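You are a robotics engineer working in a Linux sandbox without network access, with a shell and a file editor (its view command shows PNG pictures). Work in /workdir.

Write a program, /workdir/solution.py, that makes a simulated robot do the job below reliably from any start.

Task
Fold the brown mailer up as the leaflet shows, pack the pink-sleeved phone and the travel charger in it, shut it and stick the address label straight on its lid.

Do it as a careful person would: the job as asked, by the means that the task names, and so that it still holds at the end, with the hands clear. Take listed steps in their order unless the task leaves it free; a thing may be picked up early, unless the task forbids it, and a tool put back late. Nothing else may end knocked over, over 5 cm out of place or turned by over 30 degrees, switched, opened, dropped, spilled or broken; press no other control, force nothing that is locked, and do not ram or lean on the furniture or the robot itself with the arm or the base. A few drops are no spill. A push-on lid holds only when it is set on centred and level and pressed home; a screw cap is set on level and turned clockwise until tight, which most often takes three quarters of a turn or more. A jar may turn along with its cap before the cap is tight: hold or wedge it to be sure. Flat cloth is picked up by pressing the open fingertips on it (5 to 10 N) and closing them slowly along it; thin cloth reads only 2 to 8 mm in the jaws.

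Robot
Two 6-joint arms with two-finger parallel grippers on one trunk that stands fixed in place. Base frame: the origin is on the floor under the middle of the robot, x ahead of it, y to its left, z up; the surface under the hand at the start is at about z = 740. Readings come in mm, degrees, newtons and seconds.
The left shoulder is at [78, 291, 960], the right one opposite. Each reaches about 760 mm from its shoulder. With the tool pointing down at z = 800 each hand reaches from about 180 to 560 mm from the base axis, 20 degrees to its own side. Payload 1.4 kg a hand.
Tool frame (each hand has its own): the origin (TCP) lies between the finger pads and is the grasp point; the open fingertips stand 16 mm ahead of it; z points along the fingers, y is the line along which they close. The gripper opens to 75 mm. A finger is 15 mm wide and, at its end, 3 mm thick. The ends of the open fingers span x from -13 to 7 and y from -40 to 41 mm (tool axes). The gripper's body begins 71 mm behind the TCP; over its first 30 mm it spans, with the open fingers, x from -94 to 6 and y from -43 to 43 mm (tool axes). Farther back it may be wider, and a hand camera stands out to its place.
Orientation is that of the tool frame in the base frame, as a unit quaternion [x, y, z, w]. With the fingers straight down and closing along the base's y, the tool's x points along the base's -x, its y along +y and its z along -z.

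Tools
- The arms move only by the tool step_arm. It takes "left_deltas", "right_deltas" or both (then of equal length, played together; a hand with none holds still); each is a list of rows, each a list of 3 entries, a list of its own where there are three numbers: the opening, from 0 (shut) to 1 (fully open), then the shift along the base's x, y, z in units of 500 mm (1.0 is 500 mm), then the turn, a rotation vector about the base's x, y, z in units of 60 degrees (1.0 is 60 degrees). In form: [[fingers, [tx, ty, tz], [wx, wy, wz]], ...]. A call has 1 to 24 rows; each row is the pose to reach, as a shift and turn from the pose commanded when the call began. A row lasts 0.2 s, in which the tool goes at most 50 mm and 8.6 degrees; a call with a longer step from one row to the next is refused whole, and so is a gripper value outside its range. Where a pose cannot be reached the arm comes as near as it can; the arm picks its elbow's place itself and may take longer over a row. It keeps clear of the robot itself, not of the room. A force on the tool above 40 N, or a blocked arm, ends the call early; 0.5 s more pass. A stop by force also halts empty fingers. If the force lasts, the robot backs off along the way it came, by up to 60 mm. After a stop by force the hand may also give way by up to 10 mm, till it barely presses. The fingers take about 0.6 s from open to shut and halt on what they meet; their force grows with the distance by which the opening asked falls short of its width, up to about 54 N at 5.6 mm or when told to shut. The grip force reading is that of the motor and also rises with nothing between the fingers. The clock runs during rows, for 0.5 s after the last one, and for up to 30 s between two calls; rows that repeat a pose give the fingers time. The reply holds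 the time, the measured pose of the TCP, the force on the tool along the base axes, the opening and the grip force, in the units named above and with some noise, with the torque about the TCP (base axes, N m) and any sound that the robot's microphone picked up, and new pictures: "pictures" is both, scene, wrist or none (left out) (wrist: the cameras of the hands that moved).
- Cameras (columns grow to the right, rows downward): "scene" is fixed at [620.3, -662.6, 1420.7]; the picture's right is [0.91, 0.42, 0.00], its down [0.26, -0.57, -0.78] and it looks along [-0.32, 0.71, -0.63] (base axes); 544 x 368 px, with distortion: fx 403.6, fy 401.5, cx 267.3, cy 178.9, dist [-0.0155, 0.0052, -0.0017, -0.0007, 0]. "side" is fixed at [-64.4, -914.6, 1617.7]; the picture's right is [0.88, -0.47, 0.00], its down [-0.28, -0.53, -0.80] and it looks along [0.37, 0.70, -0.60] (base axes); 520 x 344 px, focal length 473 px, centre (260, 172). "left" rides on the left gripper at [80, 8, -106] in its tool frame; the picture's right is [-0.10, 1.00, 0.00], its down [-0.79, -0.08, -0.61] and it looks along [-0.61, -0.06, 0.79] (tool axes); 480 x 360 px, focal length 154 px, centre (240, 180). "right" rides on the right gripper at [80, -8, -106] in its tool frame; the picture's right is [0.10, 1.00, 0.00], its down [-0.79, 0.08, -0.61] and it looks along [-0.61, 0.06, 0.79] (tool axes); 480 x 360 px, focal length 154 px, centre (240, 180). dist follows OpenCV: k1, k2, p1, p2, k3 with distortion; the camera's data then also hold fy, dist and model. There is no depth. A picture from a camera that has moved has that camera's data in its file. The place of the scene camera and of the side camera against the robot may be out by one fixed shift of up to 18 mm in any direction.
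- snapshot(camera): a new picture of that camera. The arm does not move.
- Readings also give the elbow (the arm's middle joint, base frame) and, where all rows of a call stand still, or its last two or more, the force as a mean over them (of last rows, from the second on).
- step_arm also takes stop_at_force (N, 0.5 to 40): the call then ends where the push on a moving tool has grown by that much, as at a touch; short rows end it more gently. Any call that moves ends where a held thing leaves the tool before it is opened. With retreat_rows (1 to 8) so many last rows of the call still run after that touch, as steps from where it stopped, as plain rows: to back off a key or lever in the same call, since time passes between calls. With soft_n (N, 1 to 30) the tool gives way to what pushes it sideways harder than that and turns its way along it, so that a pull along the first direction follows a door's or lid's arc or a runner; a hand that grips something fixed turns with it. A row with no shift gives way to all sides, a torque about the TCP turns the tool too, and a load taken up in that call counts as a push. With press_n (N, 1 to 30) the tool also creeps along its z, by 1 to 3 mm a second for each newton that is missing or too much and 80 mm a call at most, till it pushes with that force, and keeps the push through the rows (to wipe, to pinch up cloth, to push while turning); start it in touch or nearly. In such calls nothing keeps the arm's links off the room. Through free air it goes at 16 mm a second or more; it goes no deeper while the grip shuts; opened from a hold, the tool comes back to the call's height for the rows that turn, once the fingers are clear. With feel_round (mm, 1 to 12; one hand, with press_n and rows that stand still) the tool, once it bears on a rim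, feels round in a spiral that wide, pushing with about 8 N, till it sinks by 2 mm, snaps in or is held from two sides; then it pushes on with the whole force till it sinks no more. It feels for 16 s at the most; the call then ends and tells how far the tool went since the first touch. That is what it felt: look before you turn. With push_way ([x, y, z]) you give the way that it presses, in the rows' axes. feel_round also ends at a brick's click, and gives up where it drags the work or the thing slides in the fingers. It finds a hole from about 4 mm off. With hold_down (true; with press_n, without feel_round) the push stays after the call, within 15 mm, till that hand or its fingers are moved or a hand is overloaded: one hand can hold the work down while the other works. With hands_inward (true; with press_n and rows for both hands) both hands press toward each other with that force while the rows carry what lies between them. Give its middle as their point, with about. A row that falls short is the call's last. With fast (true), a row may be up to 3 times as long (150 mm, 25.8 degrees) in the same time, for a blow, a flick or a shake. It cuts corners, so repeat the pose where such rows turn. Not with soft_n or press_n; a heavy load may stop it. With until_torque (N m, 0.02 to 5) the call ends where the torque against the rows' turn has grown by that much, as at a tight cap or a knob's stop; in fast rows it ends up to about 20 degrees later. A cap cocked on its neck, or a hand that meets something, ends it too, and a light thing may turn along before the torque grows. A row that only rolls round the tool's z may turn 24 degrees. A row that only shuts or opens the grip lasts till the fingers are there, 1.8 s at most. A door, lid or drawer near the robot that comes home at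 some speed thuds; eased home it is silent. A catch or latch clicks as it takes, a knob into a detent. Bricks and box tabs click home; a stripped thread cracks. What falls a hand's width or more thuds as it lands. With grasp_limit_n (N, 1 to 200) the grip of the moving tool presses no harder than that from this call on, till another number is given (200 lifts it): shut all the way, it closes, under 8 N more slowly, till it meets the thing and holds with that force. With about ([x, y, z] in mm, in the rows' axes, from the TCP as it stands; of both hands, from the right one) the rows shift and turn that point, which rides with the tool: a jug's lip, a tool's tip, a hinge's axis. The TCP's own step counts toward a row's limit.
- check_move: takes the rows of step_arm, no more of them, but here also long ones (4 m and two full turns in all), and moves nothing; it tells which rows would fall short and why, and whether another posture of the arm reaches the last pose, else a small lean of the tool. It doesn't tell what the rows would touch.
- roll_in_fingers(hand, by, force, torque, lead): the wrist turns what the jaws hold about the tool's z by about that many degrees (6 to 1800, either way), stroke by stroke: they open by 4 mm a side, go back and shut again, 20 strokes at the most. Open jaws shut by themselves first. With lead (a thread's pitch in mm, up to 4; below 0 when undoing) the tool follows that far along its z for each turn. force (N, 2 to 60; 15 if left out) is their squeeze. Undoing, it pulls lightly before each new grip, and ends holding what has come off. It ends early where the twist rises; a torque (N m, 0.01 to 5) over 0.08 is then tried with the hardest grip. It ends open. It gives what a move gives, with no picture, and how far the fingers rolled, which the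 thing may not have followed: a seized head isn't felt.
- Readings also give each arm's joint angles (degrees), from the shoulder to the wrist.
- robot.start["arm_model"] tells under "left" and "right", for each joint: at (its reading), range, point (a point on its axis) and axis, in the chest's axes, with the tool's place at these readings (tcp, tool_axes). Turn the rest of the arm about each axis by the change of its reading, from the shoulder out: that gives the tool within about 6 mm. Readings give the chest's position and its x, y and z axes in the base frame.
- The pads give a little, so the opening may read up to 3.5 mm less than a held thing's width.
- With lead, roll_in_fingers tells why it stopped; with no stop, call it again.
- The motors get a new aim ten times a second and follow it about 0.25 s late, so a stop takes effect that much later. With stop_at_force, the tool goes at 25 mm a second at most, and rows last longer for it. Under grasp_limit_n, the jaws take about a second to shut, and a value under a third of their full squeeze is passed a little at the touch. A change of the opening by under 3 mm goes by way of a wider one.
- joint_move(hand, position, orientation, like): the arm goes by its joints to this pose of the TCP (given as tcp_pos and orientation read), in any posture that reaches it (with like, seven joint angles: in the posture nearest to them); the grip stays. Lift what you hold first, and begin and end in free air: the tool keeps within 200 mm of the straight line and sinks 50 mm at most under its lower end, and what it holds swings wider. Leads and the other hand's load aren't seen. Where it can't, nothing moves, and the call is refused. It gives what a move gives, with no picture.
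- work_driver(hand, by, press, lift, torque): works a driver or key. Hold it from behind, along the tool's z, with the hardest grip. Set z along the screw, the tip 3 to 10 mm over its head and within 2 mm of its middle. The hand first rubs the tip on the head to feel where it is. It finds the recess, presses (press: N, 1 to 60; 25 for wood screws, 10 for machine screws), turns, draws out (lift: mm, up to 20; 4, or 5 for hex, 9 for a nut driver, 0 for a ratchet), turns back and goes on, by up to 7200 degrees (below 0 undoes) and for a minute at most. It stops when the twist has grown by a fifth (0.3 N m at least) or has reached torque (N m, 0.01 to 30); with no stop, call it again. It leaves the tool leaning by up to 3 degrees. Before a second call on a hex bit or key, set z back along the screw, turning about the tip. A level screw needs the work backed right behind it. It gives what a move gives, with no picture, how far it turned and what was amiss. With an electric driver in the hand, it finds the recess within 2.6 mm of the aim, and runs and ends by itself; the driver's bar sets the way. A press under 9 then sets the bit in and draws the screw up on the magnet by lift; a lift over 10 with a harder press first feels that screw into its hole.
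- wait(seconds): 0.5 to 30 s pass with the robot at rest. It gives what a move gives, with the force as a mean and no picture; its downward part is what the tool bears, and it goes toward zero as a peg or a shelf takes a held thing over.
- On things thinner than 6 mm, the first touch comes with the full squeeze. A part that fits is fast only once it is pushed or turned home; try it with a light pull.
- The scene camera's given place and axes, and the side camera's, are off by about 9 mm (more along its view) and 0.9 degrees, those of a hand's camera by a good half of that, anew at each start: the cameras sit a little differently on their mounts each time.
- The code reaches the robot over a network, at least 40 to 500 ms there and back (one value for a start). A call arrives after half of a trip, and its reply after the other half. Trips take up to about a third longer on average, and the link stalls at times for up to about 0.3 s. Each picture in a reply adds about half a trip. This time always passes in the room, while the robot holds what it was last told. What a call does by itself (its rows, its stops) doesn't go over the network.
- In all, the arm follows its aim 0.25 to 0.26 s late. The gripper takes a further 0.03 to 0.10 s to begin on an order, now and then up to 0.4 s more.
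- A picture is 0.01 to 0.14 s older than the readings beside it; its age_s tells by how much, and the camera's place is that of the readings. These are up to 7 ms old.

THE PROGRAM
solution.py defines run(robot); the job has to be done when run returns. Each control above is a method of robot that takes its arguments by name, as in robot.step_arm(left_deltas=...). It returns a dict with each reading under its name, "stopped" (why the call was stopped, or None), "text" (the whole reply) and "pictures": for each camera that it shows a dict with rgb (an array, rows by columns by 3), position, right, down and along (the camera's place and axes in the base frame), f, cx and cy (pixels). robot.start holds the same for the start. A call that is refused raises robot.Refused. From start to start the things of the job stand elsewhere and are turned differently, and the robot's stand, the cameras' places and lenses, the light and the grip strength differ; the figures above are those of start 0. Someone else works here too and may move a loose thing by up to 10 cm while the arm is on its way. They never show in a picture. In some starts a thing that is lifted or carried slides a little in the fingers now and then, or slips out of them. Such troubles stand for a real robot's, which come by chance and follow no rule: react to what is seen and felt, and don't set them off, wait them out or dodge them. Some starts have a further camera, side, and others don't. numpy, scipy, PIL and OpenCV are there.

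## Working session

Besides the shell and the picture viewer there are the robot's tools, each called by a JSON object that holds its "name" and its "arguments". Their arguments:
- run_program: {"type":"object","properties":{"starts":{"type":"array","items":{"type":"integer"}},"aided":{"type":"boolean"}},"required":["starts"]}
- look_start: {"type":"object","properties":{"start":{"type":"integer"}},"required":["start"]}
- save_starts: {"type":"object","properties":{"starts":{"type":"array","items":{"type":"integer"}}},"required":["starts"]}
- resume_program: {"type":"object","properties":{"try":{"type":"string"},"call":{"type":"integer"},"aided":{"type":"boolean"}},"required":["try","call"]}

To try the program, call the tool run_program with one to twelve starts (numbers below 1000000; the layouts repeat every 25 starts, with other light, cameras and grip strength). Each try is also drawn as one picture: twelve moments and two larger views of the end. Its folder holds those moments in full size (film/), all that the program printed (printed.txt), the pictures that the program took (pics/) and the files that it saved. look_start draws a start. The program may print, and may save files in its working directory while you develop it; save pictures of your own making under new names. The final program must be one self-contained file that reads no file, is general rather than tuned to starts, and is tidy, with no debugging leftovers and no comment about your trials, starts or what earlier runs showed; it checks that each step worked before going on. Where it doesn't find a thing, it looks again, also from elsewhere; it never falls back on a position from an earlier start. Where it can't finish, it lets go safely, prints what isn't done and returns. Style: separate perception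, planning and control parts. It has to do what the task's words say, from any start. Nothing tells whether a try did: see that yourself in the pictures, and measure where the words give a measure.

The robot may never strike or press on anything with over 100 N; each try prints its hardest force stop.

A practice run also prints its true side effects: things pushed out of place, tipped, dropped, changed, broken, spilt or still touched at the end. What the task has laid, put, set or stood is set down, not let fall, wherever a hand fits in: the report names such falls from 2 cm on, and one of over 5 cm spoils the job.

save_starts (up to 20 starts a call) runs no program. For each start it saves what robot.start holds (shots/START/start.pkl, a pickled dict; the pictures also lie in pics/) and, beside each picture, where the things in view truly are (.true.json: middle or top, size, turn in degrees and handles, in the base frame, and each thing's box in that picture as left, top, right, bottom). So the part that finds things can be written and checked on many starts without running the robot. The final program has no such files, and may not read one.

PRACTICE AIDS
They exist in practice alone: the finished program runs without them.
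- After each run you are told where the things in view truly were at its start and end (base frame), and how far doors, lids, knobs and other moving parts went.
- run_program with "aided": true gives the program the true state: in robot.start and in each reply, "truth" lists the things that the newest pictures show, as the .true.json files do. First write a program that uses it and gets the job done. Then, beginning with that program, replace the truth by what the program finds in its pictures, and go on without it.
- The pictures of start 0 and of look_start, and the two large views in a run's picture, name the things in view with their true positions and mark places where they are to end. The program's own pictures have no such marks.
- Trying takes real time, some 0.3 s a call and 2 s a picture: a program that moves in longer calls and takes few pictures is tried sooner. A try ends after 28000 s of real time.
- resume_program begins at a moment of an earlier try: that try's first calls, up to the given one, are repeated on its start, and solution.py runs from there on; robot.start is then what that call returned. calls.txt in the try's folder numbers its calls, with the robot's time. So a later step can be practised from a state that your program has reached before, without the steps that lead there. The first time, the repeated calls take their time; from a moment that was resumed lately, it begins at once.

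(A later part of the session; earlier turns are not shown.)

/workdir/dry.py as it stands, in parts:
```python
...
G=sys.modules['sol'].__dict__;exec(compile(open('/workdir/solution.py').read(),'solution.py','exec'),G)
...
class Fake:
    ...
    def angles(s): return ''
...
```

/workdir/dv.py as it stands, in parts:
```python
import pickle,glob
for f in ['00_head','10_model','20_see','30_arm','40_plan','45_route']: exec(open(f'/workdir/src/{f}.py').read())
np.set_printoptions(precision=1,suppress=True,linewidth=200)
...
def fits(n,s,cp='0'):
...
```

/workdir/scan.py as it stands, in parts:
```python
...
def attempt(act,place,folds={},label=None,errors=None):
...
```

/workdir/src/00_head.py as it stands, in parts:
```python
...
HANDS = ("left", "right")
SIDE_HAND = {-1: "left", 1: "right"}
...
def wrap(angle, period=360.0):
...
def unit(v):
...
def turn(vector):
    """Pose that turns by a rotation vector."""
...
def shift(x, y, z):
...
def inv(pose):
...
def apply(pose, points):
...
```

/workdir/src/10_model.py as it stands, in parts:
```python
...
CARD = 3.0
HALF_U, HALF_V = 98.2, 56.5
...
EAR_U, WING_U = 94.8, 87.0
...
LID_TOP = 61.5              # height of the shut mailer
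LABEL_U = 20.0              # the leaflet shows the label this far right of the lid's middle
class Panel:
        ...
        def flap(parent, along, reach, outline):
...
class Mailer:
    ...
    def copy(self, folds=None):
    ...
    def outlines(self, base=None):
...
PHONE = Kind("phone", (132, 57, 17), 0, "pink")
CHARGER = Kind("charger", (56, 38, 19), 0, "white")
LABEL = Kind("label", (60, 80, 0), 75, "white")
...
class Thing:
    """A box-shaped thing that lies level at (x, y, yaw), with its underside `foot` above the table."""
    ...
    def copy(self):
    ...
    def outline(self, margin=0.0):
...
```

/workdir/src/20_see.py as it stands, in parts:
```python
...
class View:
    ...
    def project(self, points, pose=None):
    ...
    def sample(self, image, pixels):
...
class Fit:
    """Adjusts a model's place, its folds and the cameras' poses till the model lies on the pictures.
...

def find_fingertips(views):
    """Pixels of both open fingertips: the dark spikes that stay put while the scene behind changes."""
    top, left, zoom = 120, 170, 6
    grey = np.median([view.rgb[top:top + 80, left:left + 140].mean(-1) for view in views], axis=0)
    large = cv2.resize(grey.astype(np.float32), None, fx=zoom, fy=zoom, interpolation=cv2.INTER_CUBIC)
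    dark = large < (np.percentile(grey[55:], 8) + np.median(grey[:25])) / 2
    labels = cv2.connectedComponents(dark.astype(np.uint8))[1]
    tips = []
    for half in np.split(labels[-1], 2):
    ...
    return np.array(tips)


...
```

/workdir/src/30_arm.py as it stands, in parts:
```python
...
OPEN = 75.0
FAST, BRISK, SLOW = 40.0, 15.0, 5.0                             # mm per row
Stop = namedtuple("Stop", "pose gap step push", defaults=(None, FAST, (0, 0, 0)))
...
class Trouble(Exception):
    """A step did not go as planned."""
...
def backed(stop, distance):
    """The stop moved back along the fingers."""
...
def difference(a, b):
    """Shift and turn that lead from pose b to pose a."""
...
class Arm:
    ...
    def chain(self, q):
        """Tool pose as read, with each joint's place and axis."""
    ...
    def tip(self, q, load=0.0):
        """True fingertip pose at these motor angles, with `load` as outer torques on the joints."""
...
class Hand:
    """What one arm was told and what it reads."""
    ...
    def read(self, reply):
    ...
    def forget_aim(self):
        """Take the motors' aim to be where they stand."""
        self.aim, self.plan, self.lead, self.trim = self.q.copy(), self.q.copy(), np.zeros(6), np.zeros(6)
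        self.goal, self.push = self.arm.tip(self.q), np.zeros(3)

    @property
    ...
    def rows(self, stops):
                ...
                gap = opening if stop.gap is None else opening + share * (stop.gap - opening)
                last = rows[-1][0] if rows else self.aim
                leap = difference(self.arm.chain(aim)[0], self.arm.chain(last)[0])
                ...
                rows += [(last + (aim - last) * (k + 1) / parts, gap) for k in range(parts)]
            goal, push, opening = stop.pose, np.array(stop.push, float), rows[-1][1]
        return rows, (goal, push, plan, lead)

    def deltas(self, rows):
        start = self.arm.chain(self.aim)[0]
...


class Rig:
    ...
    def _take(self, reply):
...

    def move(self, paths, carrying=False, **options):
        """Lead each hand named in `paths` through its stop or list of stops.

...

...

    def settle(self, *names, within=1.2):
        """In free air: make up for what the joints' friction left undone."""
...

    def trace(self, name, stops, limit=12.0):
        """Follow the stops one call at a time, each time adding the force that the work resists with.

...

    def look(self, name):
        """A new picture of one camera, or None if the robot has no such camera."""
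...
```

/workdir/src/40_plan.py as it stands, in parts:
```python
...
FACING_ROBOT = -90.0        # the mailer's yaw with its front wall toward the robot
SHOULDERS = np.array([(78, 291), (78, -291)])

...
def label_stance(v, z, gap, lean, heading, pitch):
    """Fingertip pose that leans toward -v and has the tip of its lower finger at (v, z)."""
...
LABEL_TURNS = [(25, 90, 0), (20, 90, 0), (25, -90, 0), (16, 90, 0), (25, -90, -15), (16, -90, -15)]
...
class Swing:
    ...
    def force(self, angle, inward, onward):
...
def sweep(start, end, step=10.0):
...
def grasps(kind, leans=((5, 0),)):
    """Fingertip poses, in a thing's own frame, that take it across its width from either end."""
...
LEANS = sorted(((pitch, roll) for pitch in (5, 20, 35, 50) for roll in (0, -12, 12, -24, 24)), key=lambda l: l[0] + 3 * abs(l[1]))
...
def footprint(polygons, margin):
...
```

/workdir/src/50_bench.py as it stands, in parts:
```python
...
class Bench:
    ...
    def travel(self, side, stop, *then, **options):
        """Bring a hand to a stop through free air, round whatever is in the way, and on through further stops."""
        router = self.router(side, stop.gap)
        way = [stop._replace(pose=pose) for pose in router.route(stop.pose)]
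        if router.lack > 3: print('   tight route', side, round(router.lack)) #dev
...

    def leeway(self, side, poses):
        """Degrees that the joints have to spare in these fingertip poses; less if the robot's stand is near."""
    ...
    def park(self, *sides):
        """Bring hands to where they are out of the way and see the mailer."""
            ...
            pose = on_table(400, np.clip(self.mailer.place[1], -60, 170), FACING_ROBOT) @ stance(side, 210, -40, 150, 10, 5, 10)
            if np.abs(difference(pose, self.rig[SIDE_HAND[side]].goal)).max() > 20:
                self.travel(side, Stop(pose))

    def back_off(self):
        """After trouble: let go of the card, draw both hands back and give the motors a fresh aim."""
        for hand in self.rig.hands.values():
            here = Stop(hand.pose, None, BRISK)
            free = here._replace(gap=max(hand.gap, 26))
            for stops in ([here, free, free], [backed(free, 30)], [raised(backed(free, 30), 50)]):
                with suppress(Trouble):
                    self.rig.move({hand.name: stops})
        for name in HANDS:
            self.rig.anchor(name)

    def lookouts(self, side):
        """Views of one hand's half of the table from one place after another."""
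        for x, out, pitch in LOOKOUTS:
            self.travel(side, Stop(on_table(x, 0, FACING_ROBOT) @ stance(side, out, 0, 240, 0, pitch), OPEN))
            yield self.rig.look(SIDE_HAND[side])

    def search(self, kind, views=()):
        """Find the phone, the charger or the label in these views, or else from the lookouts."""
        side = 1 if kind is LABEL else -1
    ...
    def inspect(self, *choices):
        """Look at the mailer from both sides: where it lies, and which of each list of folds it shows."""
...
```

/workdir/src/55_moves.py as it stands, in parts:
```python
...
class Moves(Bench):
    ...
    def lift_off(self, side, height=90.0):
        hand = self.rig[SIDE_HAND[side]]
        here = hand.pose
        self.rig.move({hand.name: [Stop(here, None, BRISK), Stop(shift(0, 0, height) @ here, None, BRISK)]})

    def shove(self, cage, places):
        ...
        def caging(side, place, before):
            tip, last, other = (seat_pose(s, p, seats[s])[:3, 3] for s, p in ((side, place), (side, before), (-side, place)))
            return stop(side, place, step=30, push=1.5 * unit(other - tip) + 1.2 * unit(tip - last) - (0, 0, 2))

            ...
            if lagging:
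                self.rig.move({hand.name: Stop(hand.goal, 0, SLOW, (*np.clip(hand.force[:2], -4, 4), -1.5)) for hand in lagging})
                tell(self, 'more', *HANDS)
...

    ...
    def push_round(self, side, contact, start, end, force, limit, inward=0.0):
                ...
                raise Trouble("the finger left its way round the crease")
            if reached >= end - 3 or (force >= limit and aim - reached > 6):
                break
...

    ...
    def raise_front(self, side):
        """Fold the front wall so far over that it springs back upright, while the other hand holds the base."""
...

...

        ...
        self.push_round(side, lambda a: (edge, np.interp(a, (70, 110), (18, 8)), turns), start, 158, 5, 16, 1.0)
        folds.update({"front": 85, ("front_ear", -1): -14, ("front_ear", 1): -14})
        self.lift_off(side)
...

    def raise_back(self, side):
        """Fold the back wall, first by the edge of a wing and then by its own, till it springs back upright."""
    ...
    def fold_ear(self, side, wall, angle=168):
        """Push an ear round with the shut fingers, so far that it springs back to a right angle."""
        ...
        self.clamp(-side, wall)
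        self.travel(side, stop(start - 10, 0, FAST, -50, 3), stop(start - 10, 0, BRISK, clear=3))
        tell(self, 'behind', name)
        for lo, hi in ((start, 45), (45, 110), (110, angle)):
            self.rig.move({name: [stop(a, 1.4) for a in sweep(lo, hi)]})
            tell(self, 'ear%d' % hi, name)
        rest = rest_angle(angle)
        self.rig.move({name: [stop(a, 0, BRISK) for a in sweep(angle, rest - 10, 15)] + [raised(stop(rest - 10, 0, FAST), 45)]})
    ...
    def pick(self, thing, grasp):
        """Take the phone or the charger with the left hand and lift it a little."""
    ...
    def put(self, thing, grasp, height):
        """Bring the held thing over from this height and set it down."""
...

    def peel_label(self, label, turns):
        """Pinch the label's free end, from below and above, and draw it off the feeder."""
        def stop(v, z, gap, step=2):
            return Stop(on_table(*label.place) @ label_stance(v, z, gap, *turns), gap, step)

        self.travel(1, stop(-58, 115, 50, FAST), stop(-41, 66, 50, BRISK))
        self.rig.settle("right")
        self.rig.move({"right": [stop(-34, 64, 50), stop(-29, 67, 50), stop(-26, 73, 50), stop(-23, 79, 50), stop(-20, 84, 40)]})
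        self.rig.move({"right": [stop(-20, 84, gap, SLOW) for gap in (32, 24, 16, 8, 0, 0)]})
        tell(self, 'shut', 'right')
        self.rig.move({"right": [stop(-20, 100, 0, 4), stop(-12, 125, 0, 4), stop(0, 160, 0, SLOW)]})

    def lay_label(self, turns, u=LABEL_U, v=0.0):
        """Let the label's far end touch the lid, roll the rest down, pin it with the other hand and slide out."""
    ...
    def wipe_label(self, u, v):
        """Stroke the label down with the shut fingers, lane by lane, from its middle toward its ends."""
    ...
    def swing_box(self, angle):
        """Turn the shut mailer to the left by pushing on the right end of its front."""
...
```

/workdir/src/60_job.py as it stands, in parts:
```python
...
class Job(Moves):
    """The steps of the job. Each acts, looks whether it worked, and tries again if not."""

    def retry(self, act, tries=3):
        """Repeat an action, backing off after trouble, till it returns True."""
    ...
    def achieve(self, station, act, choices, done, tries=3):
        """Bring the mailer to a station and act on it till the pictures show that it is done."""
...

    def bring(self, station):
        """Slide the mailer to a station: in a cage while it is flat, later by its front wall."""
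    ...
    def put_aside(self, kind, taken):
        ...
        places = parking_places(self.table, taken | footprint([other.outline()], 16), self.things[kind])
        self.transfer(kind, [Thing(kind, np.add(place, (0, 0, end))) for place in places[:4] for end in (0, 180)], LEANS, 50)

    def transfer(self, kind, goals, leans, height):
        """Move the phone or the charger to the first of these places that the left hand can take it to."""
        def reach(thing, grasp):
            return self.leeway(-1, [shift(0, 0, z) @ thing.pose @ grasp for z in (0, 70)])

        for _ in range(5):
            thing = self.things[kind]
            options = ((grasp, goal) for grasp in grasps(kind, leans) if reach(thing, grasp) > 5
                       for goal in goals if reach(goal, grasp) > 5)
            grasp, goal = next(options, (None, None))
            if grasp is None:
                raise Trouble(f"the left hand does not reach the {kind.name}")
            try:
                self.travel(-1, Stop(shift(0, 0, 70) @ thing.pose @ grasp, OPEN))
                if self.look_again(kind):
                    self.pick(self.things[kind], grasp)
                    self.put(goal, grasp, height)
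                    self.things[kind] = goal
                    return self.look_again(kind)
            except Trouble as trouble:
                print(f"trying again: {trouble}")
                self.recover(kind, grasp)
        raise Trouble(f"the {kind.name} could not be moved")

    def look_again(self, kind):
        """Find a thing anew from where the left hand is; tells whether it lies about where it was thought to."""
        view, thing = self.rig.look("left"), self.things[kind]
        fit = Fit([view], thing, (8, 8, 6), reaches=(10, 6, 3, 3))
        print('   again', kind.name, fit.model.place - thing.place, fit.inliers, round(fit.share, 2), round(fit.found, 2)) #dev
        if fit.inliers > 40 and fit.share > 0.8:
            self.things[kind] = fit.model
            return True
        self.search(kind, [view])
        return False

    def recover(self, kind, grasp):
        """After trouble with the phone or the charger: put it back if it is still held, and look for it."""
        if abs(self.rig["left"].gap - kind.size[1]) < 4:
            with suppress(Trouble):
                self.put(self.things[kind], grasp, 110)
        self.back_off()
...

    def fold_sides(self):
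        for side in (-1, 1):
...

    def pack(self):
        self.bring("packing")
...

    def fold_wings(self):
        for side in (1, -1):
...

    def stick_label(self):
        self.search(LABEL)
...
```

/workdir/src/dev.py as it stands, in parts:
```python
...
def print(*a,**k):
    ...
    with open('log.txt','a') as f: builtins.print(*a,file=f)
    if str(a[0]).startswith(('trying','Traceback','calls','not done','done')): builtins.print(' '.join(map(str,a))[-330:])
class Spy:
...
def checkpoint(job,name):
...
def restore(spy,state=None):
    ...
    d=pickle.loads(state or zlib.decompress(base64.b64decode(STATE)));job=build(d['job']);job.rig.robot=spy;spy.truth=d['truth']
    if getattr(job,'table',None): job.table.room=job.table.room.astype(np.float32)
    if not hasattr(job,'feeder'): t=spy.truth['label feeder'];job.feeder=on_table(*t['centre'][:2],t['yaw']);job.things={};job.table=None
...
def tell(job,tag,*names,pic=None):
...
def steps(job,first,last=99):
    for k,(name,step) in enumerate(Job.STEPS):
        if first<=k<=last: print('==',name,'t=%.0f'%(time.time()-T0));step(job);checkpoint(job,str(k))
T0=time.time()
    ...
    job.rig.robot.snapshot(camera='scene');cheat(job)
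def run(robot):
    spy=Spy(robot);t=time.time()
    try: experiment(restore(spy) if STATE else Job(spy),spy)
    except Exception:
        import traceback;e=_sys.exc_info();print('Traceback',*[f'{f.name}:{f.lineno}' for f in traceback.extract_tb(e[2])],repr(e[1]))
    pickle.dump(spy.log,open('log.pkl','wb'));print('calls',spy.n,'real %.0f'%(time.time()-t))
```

View /workdir/v/a.png

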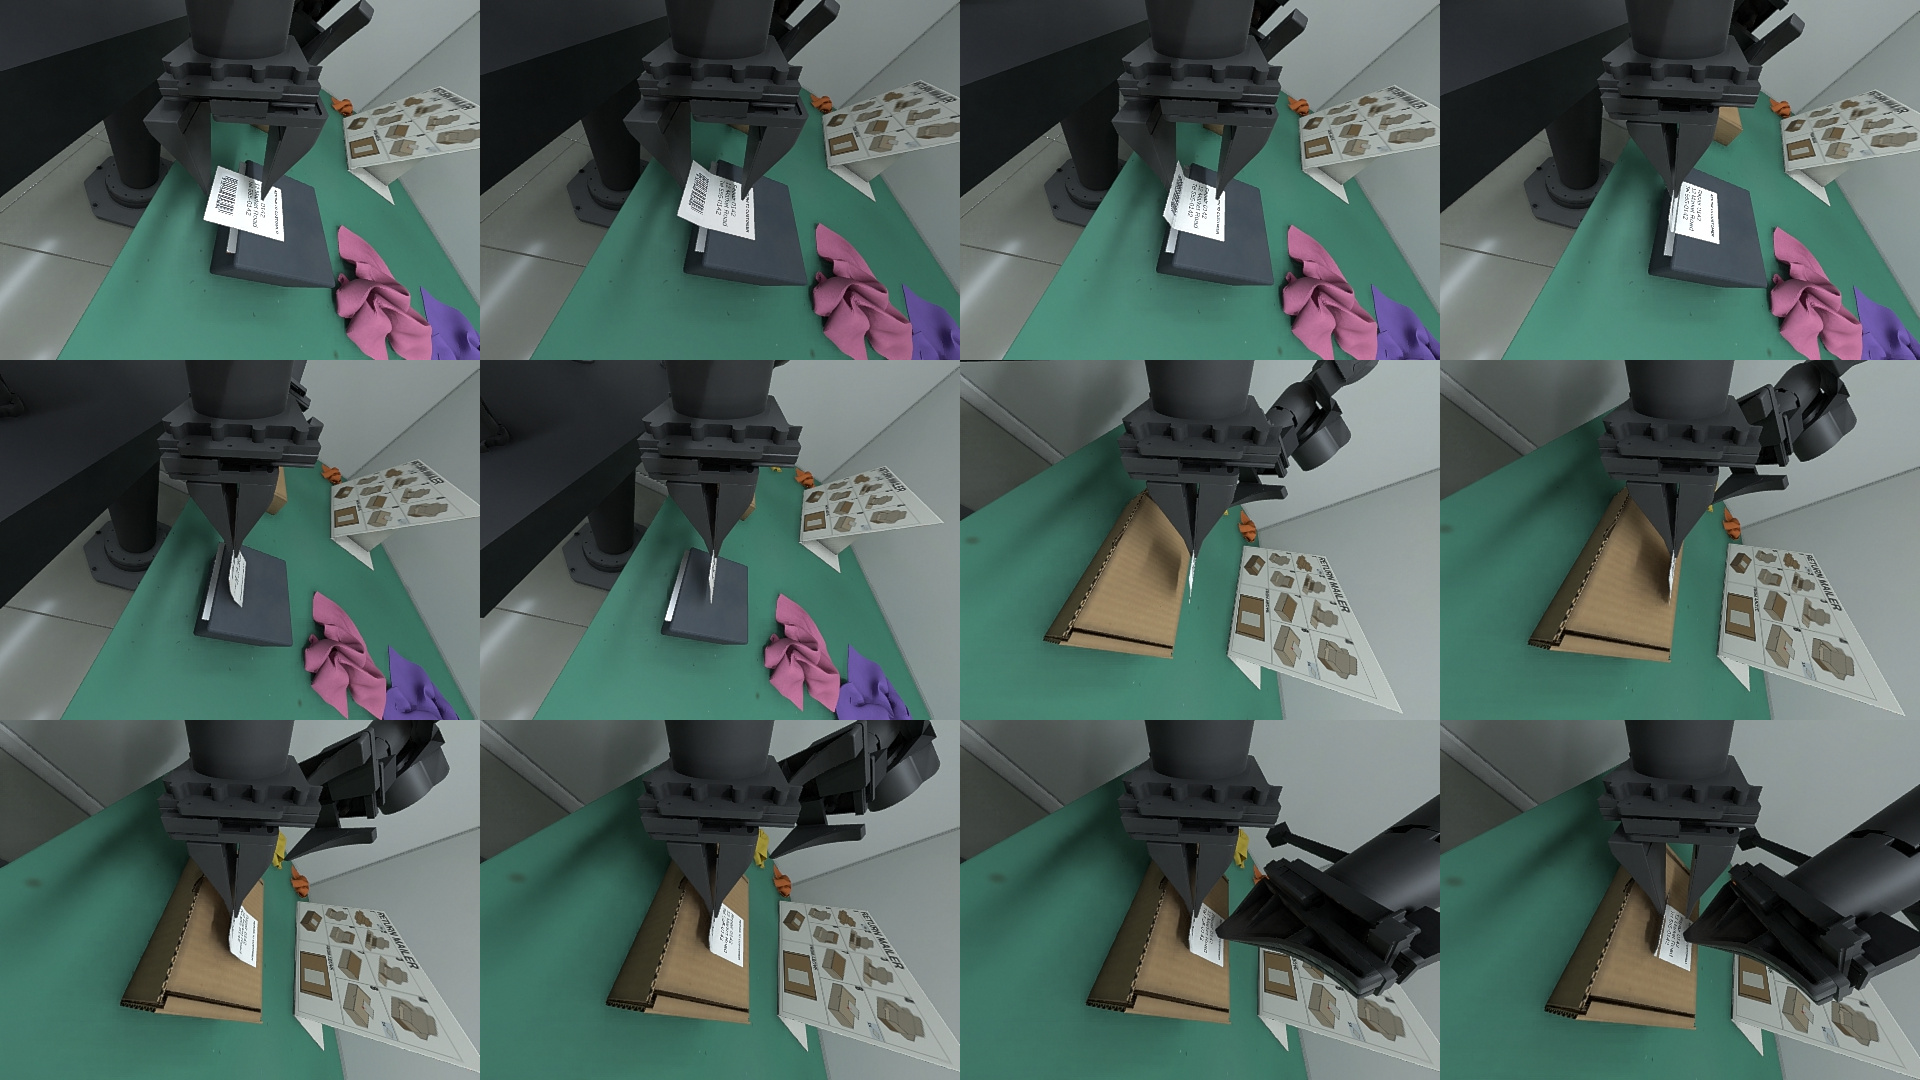

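```bash
cd /workdir && cp -r src src_bak3 && cat > ed.py <<'E'
def sub(f,a,b,n=1):
    p=f'/workdir/src/{f}.py' if not f.endswith('.py') else f
    s=open(p).read();assert s.count(a)>=1,('missing',a[:60]);assert n==0 or s.count(a)==n,('count',s.count(a),a[:60]);open(p,'w').write(s.replace(a,b))
def between(f,a,b,new):
    p=f'/workdir/src/{f}.py';s=open(p).read();i=s.index(a);j=s.index(b,i) if b else len(s);open(p,'w').write(s[:i]+new+s[j:])
E
python3 - <<'E'
from ed import *
sub('30_arm','''        self.goal, self.push = self.arm.tip(self.q), np.zeros(3)
''','''        self.goal, self.push, self.astray = self.arm.tip(self.q), np.zeros(3), True
''')
sub('30_arm','"""Take the motors\' aim to be where they stand."""','"""Take the motors\' aim to be where they stand, which is only roughly so."""')
between('30_arm','                last = rows[-1][0] if rows else self.aim','            goal, push, opening = stop.pose','''                rows += self.bridge(rows[-1][0] if rows else self.aim, aim, gap)
''')
sub('30_arm','''    def deltas(self, rows):''','''    def bridge(self, last, aim, gap, stride=48.0):
        """Rows that lead from one aim to the next in steps that the robot accepts."""
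        leap = difference(self.arm.chain(aim)[0], self.arm.chain(last)[0])
        parts = int(max(np.linalg.norm(leap[:3]) / stride, np.linalg.norm(leap[3:]) / 8.3)) + 1
        return [(last + (aim - last) * (k + 1) / parts, gap) for k in range(parts)]

    def resume(self, rows):
        """Rows that take up these again after a halt, which put the motors' aim where they stand."""
        self.aim, self.astray = self.q.copy(), True
        return self.bridge(self.aim, *rows[0], stride=20) + rows[1:]

    def deltas(self, rows):''')
between('30_arm','    def move(self, paths','    def settle','''    def move(self, paths, carrying=False):
        """Lead each hand named in `paths` through its stop or list of stops."""
        plans = {name: self[name].rows([s] if isinstance(s, Stop) else s) for name, s in paths.items()}
        tracks = {name: rows for name, (rows, _) in plans.items()}
        while tracks:
            tracks = self._play(tracks, carrying)
        for name, (_, end) in plans.items():
            hand = self[name]
            hand.goal, hand.push, hand.plan, hand.lead = end

    def _play(self, tracks, carrying):
        """Run as many rows as one call takes and return the rest.

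        Both arms halt when something leaves the fingers. That is trouble only while carrying.
        """
        count = min(24, max(map(len, tracks.values())))
        part = {name: (rows + rows[-1:] * count)[:count] for name, rows in tracks.items()}
        try:
            reply = self._take(self.robot.step_arm(**{f"{name}_deltas": self[name].deltas(rows) for name, rows in part.items()}))
        except self.robot.Refused as refusal:
            raise Trouble(f"a move was refused: {refusal}") from refusal
        for name, rows in part.items():
            self[name].aim, self[name].opening = rows[-1]
        lost = re.search(r"row (\\d+).*held thing left", reply["text"])
        if lost and not carrying:
            rest = {name: rows[int(lost.group(1)):] or rows[-1:] for name, rows in tracks.items()}
            return {name: hand.resume(rest.get(name, [(hand.aim, hand.opening)])) for name, hand in self.hands.items()}
        if reply["stopped"] or "short" in reply["text"] or "reach" in reply["text"]:
            for name in HANDS if reply["stopped"] else part:
                self[name].forget_aim()
            raise Trouble(reply["stopped"] or "a hand fell short of its goal")
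        return {name: rows[count:] for name, rows in tracks.items() if rows[count:]}

    def anchor(self, name):
        """In free air: give the motors an aim that is known exactly."""
        hand = self[name]
        pose = hand.arm.chain(hand.q)[0]
        with suppress(self.robot.Refused):
            reply = self.robot.joint_move(hand=name, position=pose[:3, 3].tolist(),
                                          orientation=Rotation.from_matrix(pose[:3, :3]).as_quat().tolist())
            hand.forget_aim()
            hand.astray = False
            self._take(reply)

''')
between('30_arm','    def trace(self','    def look(self','')
sub('50_bench','''        router = self.router(side, stop.gap)
''','''        if self.rig[SIDE_HAND[side]].astray:
            self.rig.anchor(SIDE_HAND[side])
        router = self.router(side, stop.gap)
''')
between('50_bench','    def back_off','    def lookouts','''    def back_off(self):
        """After trouble: let go of the card and draw both hands back, up and apart."""
        def let_go(side, here):
            return [here] + [here._replace(gap=max(self.rig[SIDE_HAND[side]].gap, 26))] * 2

        def withdraw(side, here):
            return backed(here, 30)

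        def part(side, here):
            return here._replace(pose=shift(0, -25 * side, 50) @ here.pose)

        for stage in (let_go, withdraw, part):
            for side, name in SIDE_HAND.items():
                with suppress(Trouble):
                    self.rig.move({name: stage(side, Stop(self.rig[name].pose, None, BRISK))})
        for name in HANDS:
            self.rig.anchor(name)

''')
sub('50_bench','''            if np.abs(difference(pose, self.rig[SIDE_HAND[side]].goal)).max() > 20:
''','''            hand = self.rig[SIDE_HAND[side]]
            if hand.astray or np.abs(difference(pose, hand.goal)).max() > 20:
''')
sub('55_moves','''            return stop(side, place, step=30, push=1.5 * unit(other - tip) + 1.2 * unit(tip - last) - (0, 0, 2))''',
'''            way = unit(tip - last)
            return stop(side, place, step=30, push=1.5 * unit(other - tip) + (1.2 + 0.6 * max(0, way[0])) * way - (0, 0, 2))''')
sub('55_moves','''Stop(hand.goal, 0, SLOW, (*np.clip(hand.force[:2], -4, 4), -1.5)) for hand in lagging})''',
'''Stop(hand.goal, 0, SLOW, hand.push + (hand.force - hand.push) * (0.4, 0.4, 0)) for hand in lagging})''')
sub('55_moves','''            if reached >= end - 3 or (force >= limit and aim - reached > 6):''','''            if reached >= end - 3 or (force >= limit and (aim - reached > 6 or aim == last)):''')
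sub('55_moves','''("front_ear", -1): -14, ("front_ear", 1): -14})''','''("front_ear", -1): -20, ("front_ear", 1): -20})''')
sub('55_moves','''        self.travel(side, stop(start - 10, 0, FAST, -50, 3), stop(start - 10, 0, BRISK, clear=3))
        tell(self, 'behind', name)
        for lo, hi in ((start, 45), (45, 110), (110, angle)):
            self.rig.move({name: [stop(a, 1.4) for a in sweep(lo, hi)]})
            tell(self, 'ear%d' % hi, name)
''','''        self.travel(side, stop(start - 14, 0, FAST, -50, 3), stop(start - 14, 0, BRISK, clear=3))
        tell(self, 'behind', name)
        self.rig.move({name: [stop(a, 1.4) for a in sweep(start, angle)]})
        tell(self, 'ear', name)
''')
between('60_job','    def retry','    def bring','''    def achieve(self, station, act, choices, done, tries=4):
        """Bring the mailer to a station and act on it till the pictures show that it is done."""
        for _ in range(tries):
            if done(self.mailer.folds):
                break
            try:
                self.bring(station)
                act()
            except Trouble as trouble:
                print(f"trying again: {trouble}")
                self.back_off()
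            self.inspect(*choices)
        if not done(self.mailer.folds):
            raise Trouble(f"the card did not stay folded in {tries} tries")

''')
between('60_job','    def transfer','    def fold_sides','''    def transfer(self, kind, goals, leans, height):
        """Move the phone or the charger to the first of these places that the left hand can take it to."""
        for _ in range(6):
            thing = self.things[kind]
            options = ((grasp, goal) for grasp in grasps(kind, leans) if self.can_grasp(thing, grasp)
                       for goal in goals if self.can_grasp(goal, grasp))
            grasp, goal = next(options, (None, None))
            if grasp is None:
                return False
            try:
                self.travel(-1, Stop(shift(0, 0, 70) @ thing.pose @ grasp, OPEN))
                if self.look_again(kind):
                    self.pick(self.things[kind], grasp)
                    self.put(goal, grasp, height)
                    self.things[kind] = goal
                    self.look_again(kind)
                    return True
            except Trouble as trouble:
                print(f"trying again: {trouble}")
                self.recover(kind, grasp)
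        raise Trouble(f"the {kind.name} could not be moved")

    def can_grasp(self, thing, grasp):
        return self.leeway(-1, [shift(0, 0, z) @ thing.pose @ grasp for z in (0, 70)]) > 5

    def look_again(self, kind):
        """Find a thing anew from where the left hand is; tells whether it lies about where it was thought to."""
        view, thing = self.rig.look("left"), self.things[kind]
        fit = Fit([view], thing, (8, 8, 6), reaches=(10, 6, 3, 3))
        print('   again', kind.name, fit.model.place - thing.place, fit.inliers, round(fit.share, 2), round(fit.found, 2)) #dev
        if fit.inliers > 40 and fit.share > 0.8:
            self.things[kind] = fit.model
            return True
        self.search(kind, [view])
        return False

    def recover(self, kind, grasp):
        """After trouble with the phone or the charger: put it back if it is still held, and look for it."""
        if abs(self.rig["left"].gap - kind.size[1]) < 4:
            with suppress(Trouble):
                self.put(self.things[kind], grasp, CARRY_HEIGHT)
        self.back_off()
        self.search(kind)

    def fold_front(self):
        self.achieve("front", lambda: self.raise_front(1),
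                     [angles("front", 0, 15, 26, 40, 55, 70, 85), angles(("front_ear", 1), -28, -14, 0, 20, 35)],
                     lambda folds: folds["front"] > 68)

    def fold_back(self):
        self.achieve("back", lambda: self.raise_back(1),
                     [angles("back", 0, 12, 24, 40, 52, 66, 76, 85), angles(("back_ear", 1), -7, 20, 35)],
                     lambda folds: folds["back"] > 74)

    def fold_ears(self):
        for wall, side in (("front", -1), ("front", 1), ("back", 1), ("back", -1)):
            ear = (wall + "_ear", side)
            self.achieve("ears", lambda: self.fold_ear(side, wall), [angles(ear, *range(-25, 96, 15))],
                         lambda folds: folds[ear] > 68)

''')
sub('60_job','''        self.transfer(kind, [Thing(kind, np.add(place, (0, 0, end))) for place in places[:4] for end in (0, 180)], LEANS, 50)
''','''        if not self.transfer(kind, [Thing(kind, np.add(place, (0, 0, end))) for place in places[:4] for end in (0, 180)], LEANS, 50):
            raise Trouble(f"the left hand does not reach the {kind.name}")
''')
between('60_job','    def pack','    def fold_wings','''    def packed(self, kind):
        """Whether a thing lies in the mailer and leaves room for the wings and the tuck flap."""
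        corners = apply(inv(self.mailer.pose), self.things[kind].outline())
        return bool(np.all(np.abs(corners[:, :2]) < (WING_U - 5, HALF_V - 9)))

    def pack(self):
        """Lay the phone in the middle of the mailer and the charger on it."""
        for kind, foot in ((PHONE, CARD), (CHARGER, CARD + PHONE.size[2])):
            for _ in range(4):
                if self.packed(kind):
                    break
                self.bring("packing")
                place = (*apply(self.mailer.pose, (0, -1, 0))[:2], self.mailer.place[2])
                goals = [Thing(kind, np.add(place, (0, 0, end)), foot) for end in (0, 180)]
                if not self.transfer(kind, goals, LEANS[:1], CARRY_HEIGHT):
                    self.put_aside(kind, footprint(self.mailer.outlines(), 40))
                self.inspect()
                print('   packed', kind.name, apply(inv(self.mailer.pose), self.things[kind].pose[:3, 3]), wrap(self.things[kind].place[2] - self.mailer.place[2], 180)) #dev
            if not self.packed(kind):
                raise Trouble(f"the {kind.name} does not lie in the mailer")

''')
between('60_job','    def stick_label','    STEPS =','''    def take_label(self):
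        """Draw the label off the feeder; returns the turns of the hand that holds it."""
        def reach(turns):
            return self.leeway(1, [label.pose @ label_stance(v, z, 50, *turns) for v, z in ((-58, 40), (-41, -9), (0, 85))])

        for _ in range(4):
            label = self.search(LABEL)
            turns = next((turns for turns in LABEL_TURNS if reach(turns) > 7), max(LABEL_TURNS, key=reach))
            print('   label turns', turns, reach(turns)) #dev
            for _ in range(3):
                if turns[1] < 0 and self.mailer.place[2] < -68:
                    self.swing_box(-62 - self.mailer.place[2])
                    self.inspect()
            self.travel(1, Stop(label.pose @ label_stance(-58, 40, 50, *turns), 50))
            if self.look_again(LABEL):
                self.peel_label(self.things[LABEL], turns)
                if not shows(self.rig.look("right"), self.things[LABEL]):
                    return turns
        raise Trouble("the label does not come off the feeder")

    def find_label_on_lid(self):
        """The label's place in the mailer's frame: u, v and its turn."""
        views = self.inspect()
        label = Thing(LABEL, (*apply(self.mailer.pose, (LABEL_U, 0, 0))[:2], self.mailer.place[2]), LID_TOP)
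        fit = Fit(views, label, (12, 12, 8), reaches=(12, 7, 4, 3))
        if fit.inliers < 50:
            raise Trouble("the label is not on the lid")
        place = (*apply(inv(self.mailer.pose), fit.model.pose[:3, 3])[:2], wrap(fit.model.place[2] - self.mailer.place[2]))
        print('   label on lid', np.array(place), fit.inliers, fit.share) #dev
        return place

    def stick_label(self):
        self.lay_label(self.take_label()[1:])
        self.wipe_label(LABEL_U, 0)
        u, v, askew = self.find_label_on_lid()
        if np.hypot(u - LABEL_U, v) > 6:
            self.wipe_label(u, v)
            self.park(-1)
        if abs(askew) > 10:
            raise Trouble("the label sits askew")

''')
sub('60_job','''        view, thing = self.rig.look("left"), self.things[kind]''','''        view, thing = self.rig.look("right" if kind is LABEL else "left"), self.things[kind]''')
sub('60_job','from where the left hand is; tells','from where the hand for it is; tells')
between('55_moves','    def peel_label','    def lay_label','''    def peel_label(self, label, turns):
        """Pinch the label's free end, from below and above, and draw it off the feeder."""
        def stop(v, z, gap, step=2):
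            return Stop(label.pose @ label_stance(v, z, gap, *turns), gap, step)

        self.rig.move({"right": stop(-41, -9, 50, BRISK)})
        self.rig.settle("right")
        self.rig.move({"right": [stop(-34, -11, 50), stop(-29, -8, 50), stop(-26, -2, 50), stop(-23, 4, 50), stop(-20, 9, 40)]})
        self.rig.move({"right": [stop(-20, 9, gap, SLOW) for gap in (32, 24, 16, 8, 0, 0)]})
        tell(self, 'shut', 'right')
        self.rig.move({"right": [stop(-20, 25, 0, 4), stop(-12, 50, 0, 4), stop(0, 85, 0, SLOW)]})

''')
sub('20_see','''def find_fingertips''','''def shows(view, thing):
    """Whether the view shows a thing's colour where its top would be."""
    length, width, height = thing.kind.size
    points = [(x * length, y * width, height) for x in np.linspace(-0.4, 0.4, 7) for y in np.linspace(-0.1, 0.4, 7)]
    return view.sample(getattr(view, thing.kind.colour), view.project(apply(thing.pose, points))).mean() > 0.45


def find_fingertips''')
sub('40_plan','''SHOULDERS =''','''CARRY_HEIGHT = 95.0         # of the fingertips, to take a thing over the walls
SHOULDERS =''')
s=open('src/60_job.py').read().rstrip('\n')+'''


def run(robot):
    job = Job(robot)
    steps = list(Job.STEPS)
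    for second_chance in (True, False):
        try:
            while steps:
                steps[0][1](job)
                del steps[0]
            print("The mailer is folded, packed, shut and labelled.")
            return
        except Trouble as trouble:
            print(f"{'trying again' if second_chance else 'giving up'}: {trouble}")
            job.back_off()
    print("Not done: " + "; ".join(name for name, _ in steps) + ".")
'''
open('src/60_job.py','w').write(s)
E
cat dry.py; grep -n "options" src/50_bench.py src/55_moves.py
```

```text
# dry.py: kinematic dry run of solution.py's experiment (no robot); prints joint margins (-v all) and clearances (-cN: below N mm)
import sys,numpy as np
sys.modules['sol']=type(sys)('sol')
G=sys.modules['sol'].__dict__;exec(compile(open('/workdir/solution.py').read(),'solution.py','exec'),G)
globals().update({k:v for k,v in G.items() if not k.startswith('__')})
LV=np.array([(0,-7,4,3),(20,-28,4,5.5),(45,-50,4,11),(55,-70,5,22),(62,-100,6,24),(75,-100,6,24)],float)
def _finger():
    P=[]
    for z in np.r_[np.arange(0,55,3.),55,58,62,68,75]:
        x0,x1,t=[np.interp(z,LV[:,0],LV[:,k]) for k in (1,2,3)]
        P+=[(x,y,-z) for x in np.linspace(x0,x1,int((x1-x0)/6)+2) for y in (0,t)]
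    return np.array(P)
FP=_finger();_g=lambda *r:np.stack(np.meshgrid(*r),-1).reshape(-1,3)
BODY=_g(np.linspace(-100,3,16),np.linspace(-43,43,12),[-84,-100,-116.]);CAM=np.vstack([_g(*[[-12,0,12.]]*3)+(83,0,-135),_g(np.arange(-20,80,8.),[0],[-135])])
def tube(a,b,r):
    w=unit(b-a);e=unit(np.cross(w,(.3,.5,.8)));f=np.cross(w,e);t=np.arange(0,360,20)
    return np.vstack([a+s*(b-a)+k*r*(np.outer(cosd(t),e)+np.outer(sind(t),f)) for s in np.linspace(0,1,int(np.linalg.norm(b-a)/12)+2) for k in ((1,.5) if s in(0,1) else (1,))])
def cloud(arm,q,gap):
    T=arm.tip(q);p,P,A=arm.chain(q);P=apply(T@inv(p@TIP),P)
    F=np.vstack([(FP+(0,gap/2,0))*(1,s,1) for s in(-1,1)]);hub=apply(T,(-48.5,0,-184))
    return dict(tip=apply(T,F[F[:,2]>-8]),fin=apply(T,F[(F[:,2]<=-8)&(F[:,2]>-50)]),car=apply(T,F[F[:,2]<=-50]),body=apply(T,BODY),cam=apply(T,CAM),
      j6=tube(apply(T,(-48.5,0,-100)),apply(T,(-48.5,0,-200)),31),j5=tube(hub,hub+95*unit(P[4]-hub),29),arm=np.vstack([tube(P[4],P[3],33),tube(P[3],P[2],33)]))
HULL={n:cv2.convexHull(p.outline[:,:2].astype(np.float32))[:,0].astype(float) for n,p in PANELS.items()}
def dist(P,name,frame,far=40):
    L=apply(inv(frame),P);L=L[np.abs(L[:,2])<far]
    if not len(L): return far
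    h=HULL[name];e=np.roll(h,-1,0)-h;w=L[:,None,:2]-h
    d=np.linalg.norm(w-np.clip((w*e).sum(-1)/(e*e).sum(-1),0,1)[...,None]*e,axis=-1).min(1)
    d[(e[:,0]*w[...,1]-e[:,1]*w[...,0]>=0).all(1)]=0
    return np.hypot(d,np.maximum(np.abs(L[:,2])-1.5,0)).min()
nm=lambda n:n if isinstance(n,str) else n[0]+'LR'[n[1]>0]
def clearance(C,mailer,show,ignore=()):
    out={}
    for n,f in mailer.frames().items():
        if nm(n) in ignore or n in ignore or n[0] in ignore: continue
        for k,P in C.items():
            if k=='tip' or (k=='fin' and abs(f[2,2])>.99 and f[2,3]<745): continue
            d=dist(P,n,f)
            if d<show: out[k+'/'+nm(n)]=d
    for k,P in C.items():
        if k not in('tip','fin') and P[:,2].min()-TABLE_Z<show: out[k+'/table']=P[:,2].min()-TABLE_Z
    return out
class Fake:
    truth={};n=0;log=[{}];tag='';all=False
    def angles(s): return ''
    def snapshot(s,**k): pass
    def wait(s,**k): pass
    def box(s): return job.mailer.place.copy()
SHOW=([float(a[2:]) for a in sys.argv if a.startswith('-c')]+[0])[0]
def fr_width(): return sys._getframe(2).f_locals['thing'].kind.size[1]
def dmove(self,paths,**o):
    import traceback;from scipy.spatial import cKDTree
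    fr=traceback.extract_stack()[-2];where=f'{fr.name}:{fr.lineno}'
    for name,s in paths.items():
        H=self[name];rows,end=H.rows([s] if isinstance(s,Stop) else s)
        A=np.array([a for a,_ in rows]);m=np.minimum(A-H.arm.limits[0],H.arm.limits[1]-A).min(0)
        step=np.abs(np.diff(np.vstack([H.aim,A]),axis=0)).max()
        if m.min()<4 or step>20 or '-v' in sys.argv: print('   ',where,name,len(rows),'q',A[-1],'margin',m.min().round(1),m.argmin(),'step',step.round())
        if SHOW:
            O=self[HANDS[1-HANDS.index(name)]];T=cKDTree(np.vstack(list(cloud(O.arm,O.arm.solve(O.goal,O.plan)[0],O.opening).values())));res={}
            keep=H.push,H.aim;H.push=np.zeros(3);H.aim=H.arm.solve(H.goal,H.plan)[0];free=H.rows([x._replace(push=(0,0,0)) for x in ([s] if isinstance(s,Stop) else s)])[0];H.push,H.aim=keep
            for i,(q,gap) in enumerate(free):
                C=cloud(H.arm,q,gap);c=clearance(C,job.mailer,SHOW,getattr(job,'ignore',()))
                for k,P in C.items():
                    d=T.query(P)[0].min()
                    if d<SHOW+5: c[k+'/OTHER']=d
                if C['cam'][:,0].mean()<205 and C['cam'][:,2].mean()<880: c['camx']=C['cam'][:,0].mean()
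                for k,d in c.items():
                    if d<res.get(k,(1e9,))[0]: res[k]=(d,i)
            if res: print('  ',where,name[0],len(free),' '.join(f'{k}:{d:.0f}@{i}' for k,(d,i) in sorted(res.items(),key=lambda x:x[1])[:7]))
        H.goal,H.push,H.plan,H.lead=end;H.q=H.plan.copy();H.aim,H.opening=rows[-1];H.gap=H.opening
        if fr.name=='pick' and H.gap==0: H.gap=fr_width()
Rig.move=dmove;Rig.settle=lambda *a,**k:None
Bench.inspect=lambda s,*a:s.park(-1,1);Job.look_again=lambda *a:True;Bench.search=lambda s,k,*a:s.things[k];Rig.anchor=lambda *a:None;Rig.look=lambda *a:None
G['checkpoint']=lambda *a:None;G['DRY']=True
if '-t' not in sys.argv: G['tell']=lambda job,tag,*a,**k:None
job=restore(Fake());job.rig.robot.log=[{'o':{}}]
if __name__=='__main__':
    try: experiment(job,job.rig.robot);print('dry ok')
    except Trouble as e:
        import traceback;print([f'{f.name}:{f.lineno}' for f in traceback.extract_tb(e.__traceback__)],e,[H.plan for H in job.rig.hands.values()])
src/50_bench.py:27:    def travel(self, side, stop, *then, **options):
src/50_bench.py:34:        self.rig.move({SIDE_HAND[side]: way + list(then)}, **options)
```

```bash
cd /workdir && python3 - <<'E'
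from ed import *
sub('/workdir/dry.py',"Rig.anchor=lambda *a:None;","Rig.anchor=lambda s,n:setattr(s[n],'astray',False);G['shows']=lambda *a:False;Job.find_label_on_lid=lambda s:(20,0,0);")
sub('dev',"    if getattr(job,'table',None)","    for h in job.rig.hands.values(): h.astray=True\n    if getattr(job,'table',None)")
between('60_job','def run(robot)',None,'''def run(robot):
    job = Job(robot)
    for number, (name, step) in enumerate(Job.STEPS):
        if not any(job.attempt(name, step) for _ in range(2)):
            print("Not done: " + "; ".join(name for name, _ in Job.STEPS[number:]) + ".")
            return
    print("The mailer is folded, packed, shut and labelled.")
''')
sub('60_job','''    def achieve(self''','''    def attempt(self, name, step):
        """Run a step; after trouble, leave the hands clear and say what went wrong."""
        try:
            step(self)
            return True
        except Trouble as trouble:
            print(f"could not {name}: {trouble}")
            self.back_off()
            return False

    def achieve(self''')
sub('dev',"step(job);checkpoint(job,str(k))","ok=any(job.attempt(name,step) for _ in range(2));assert ok;checkpoint(job,str(k))")
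sub('dev',"'not done','done'","'could not','done'")
E
python3 mk.py x31 72_12 1 && time python3 dry.py; python3 mk.py x31
```

```text
resume 072_start12 181
== fold up the front wall t=0
== fold up the back wall t=0
== fold in the ears t=8
== fold the side walls t=21
== pack the phone and the charger t=30
   packed phone [ 0. -1.  3.] 0.0
   packed charger [ 0. -1. 20.] 0.0
== fold the lid's wings t=48
== shut the lid t=56
== stick on the label t=63
   label turns (25, 90, 0) 11.838798798382967
dry ok
real	1m10.579s
user	1m9.396s
sys	0m0.176s
```

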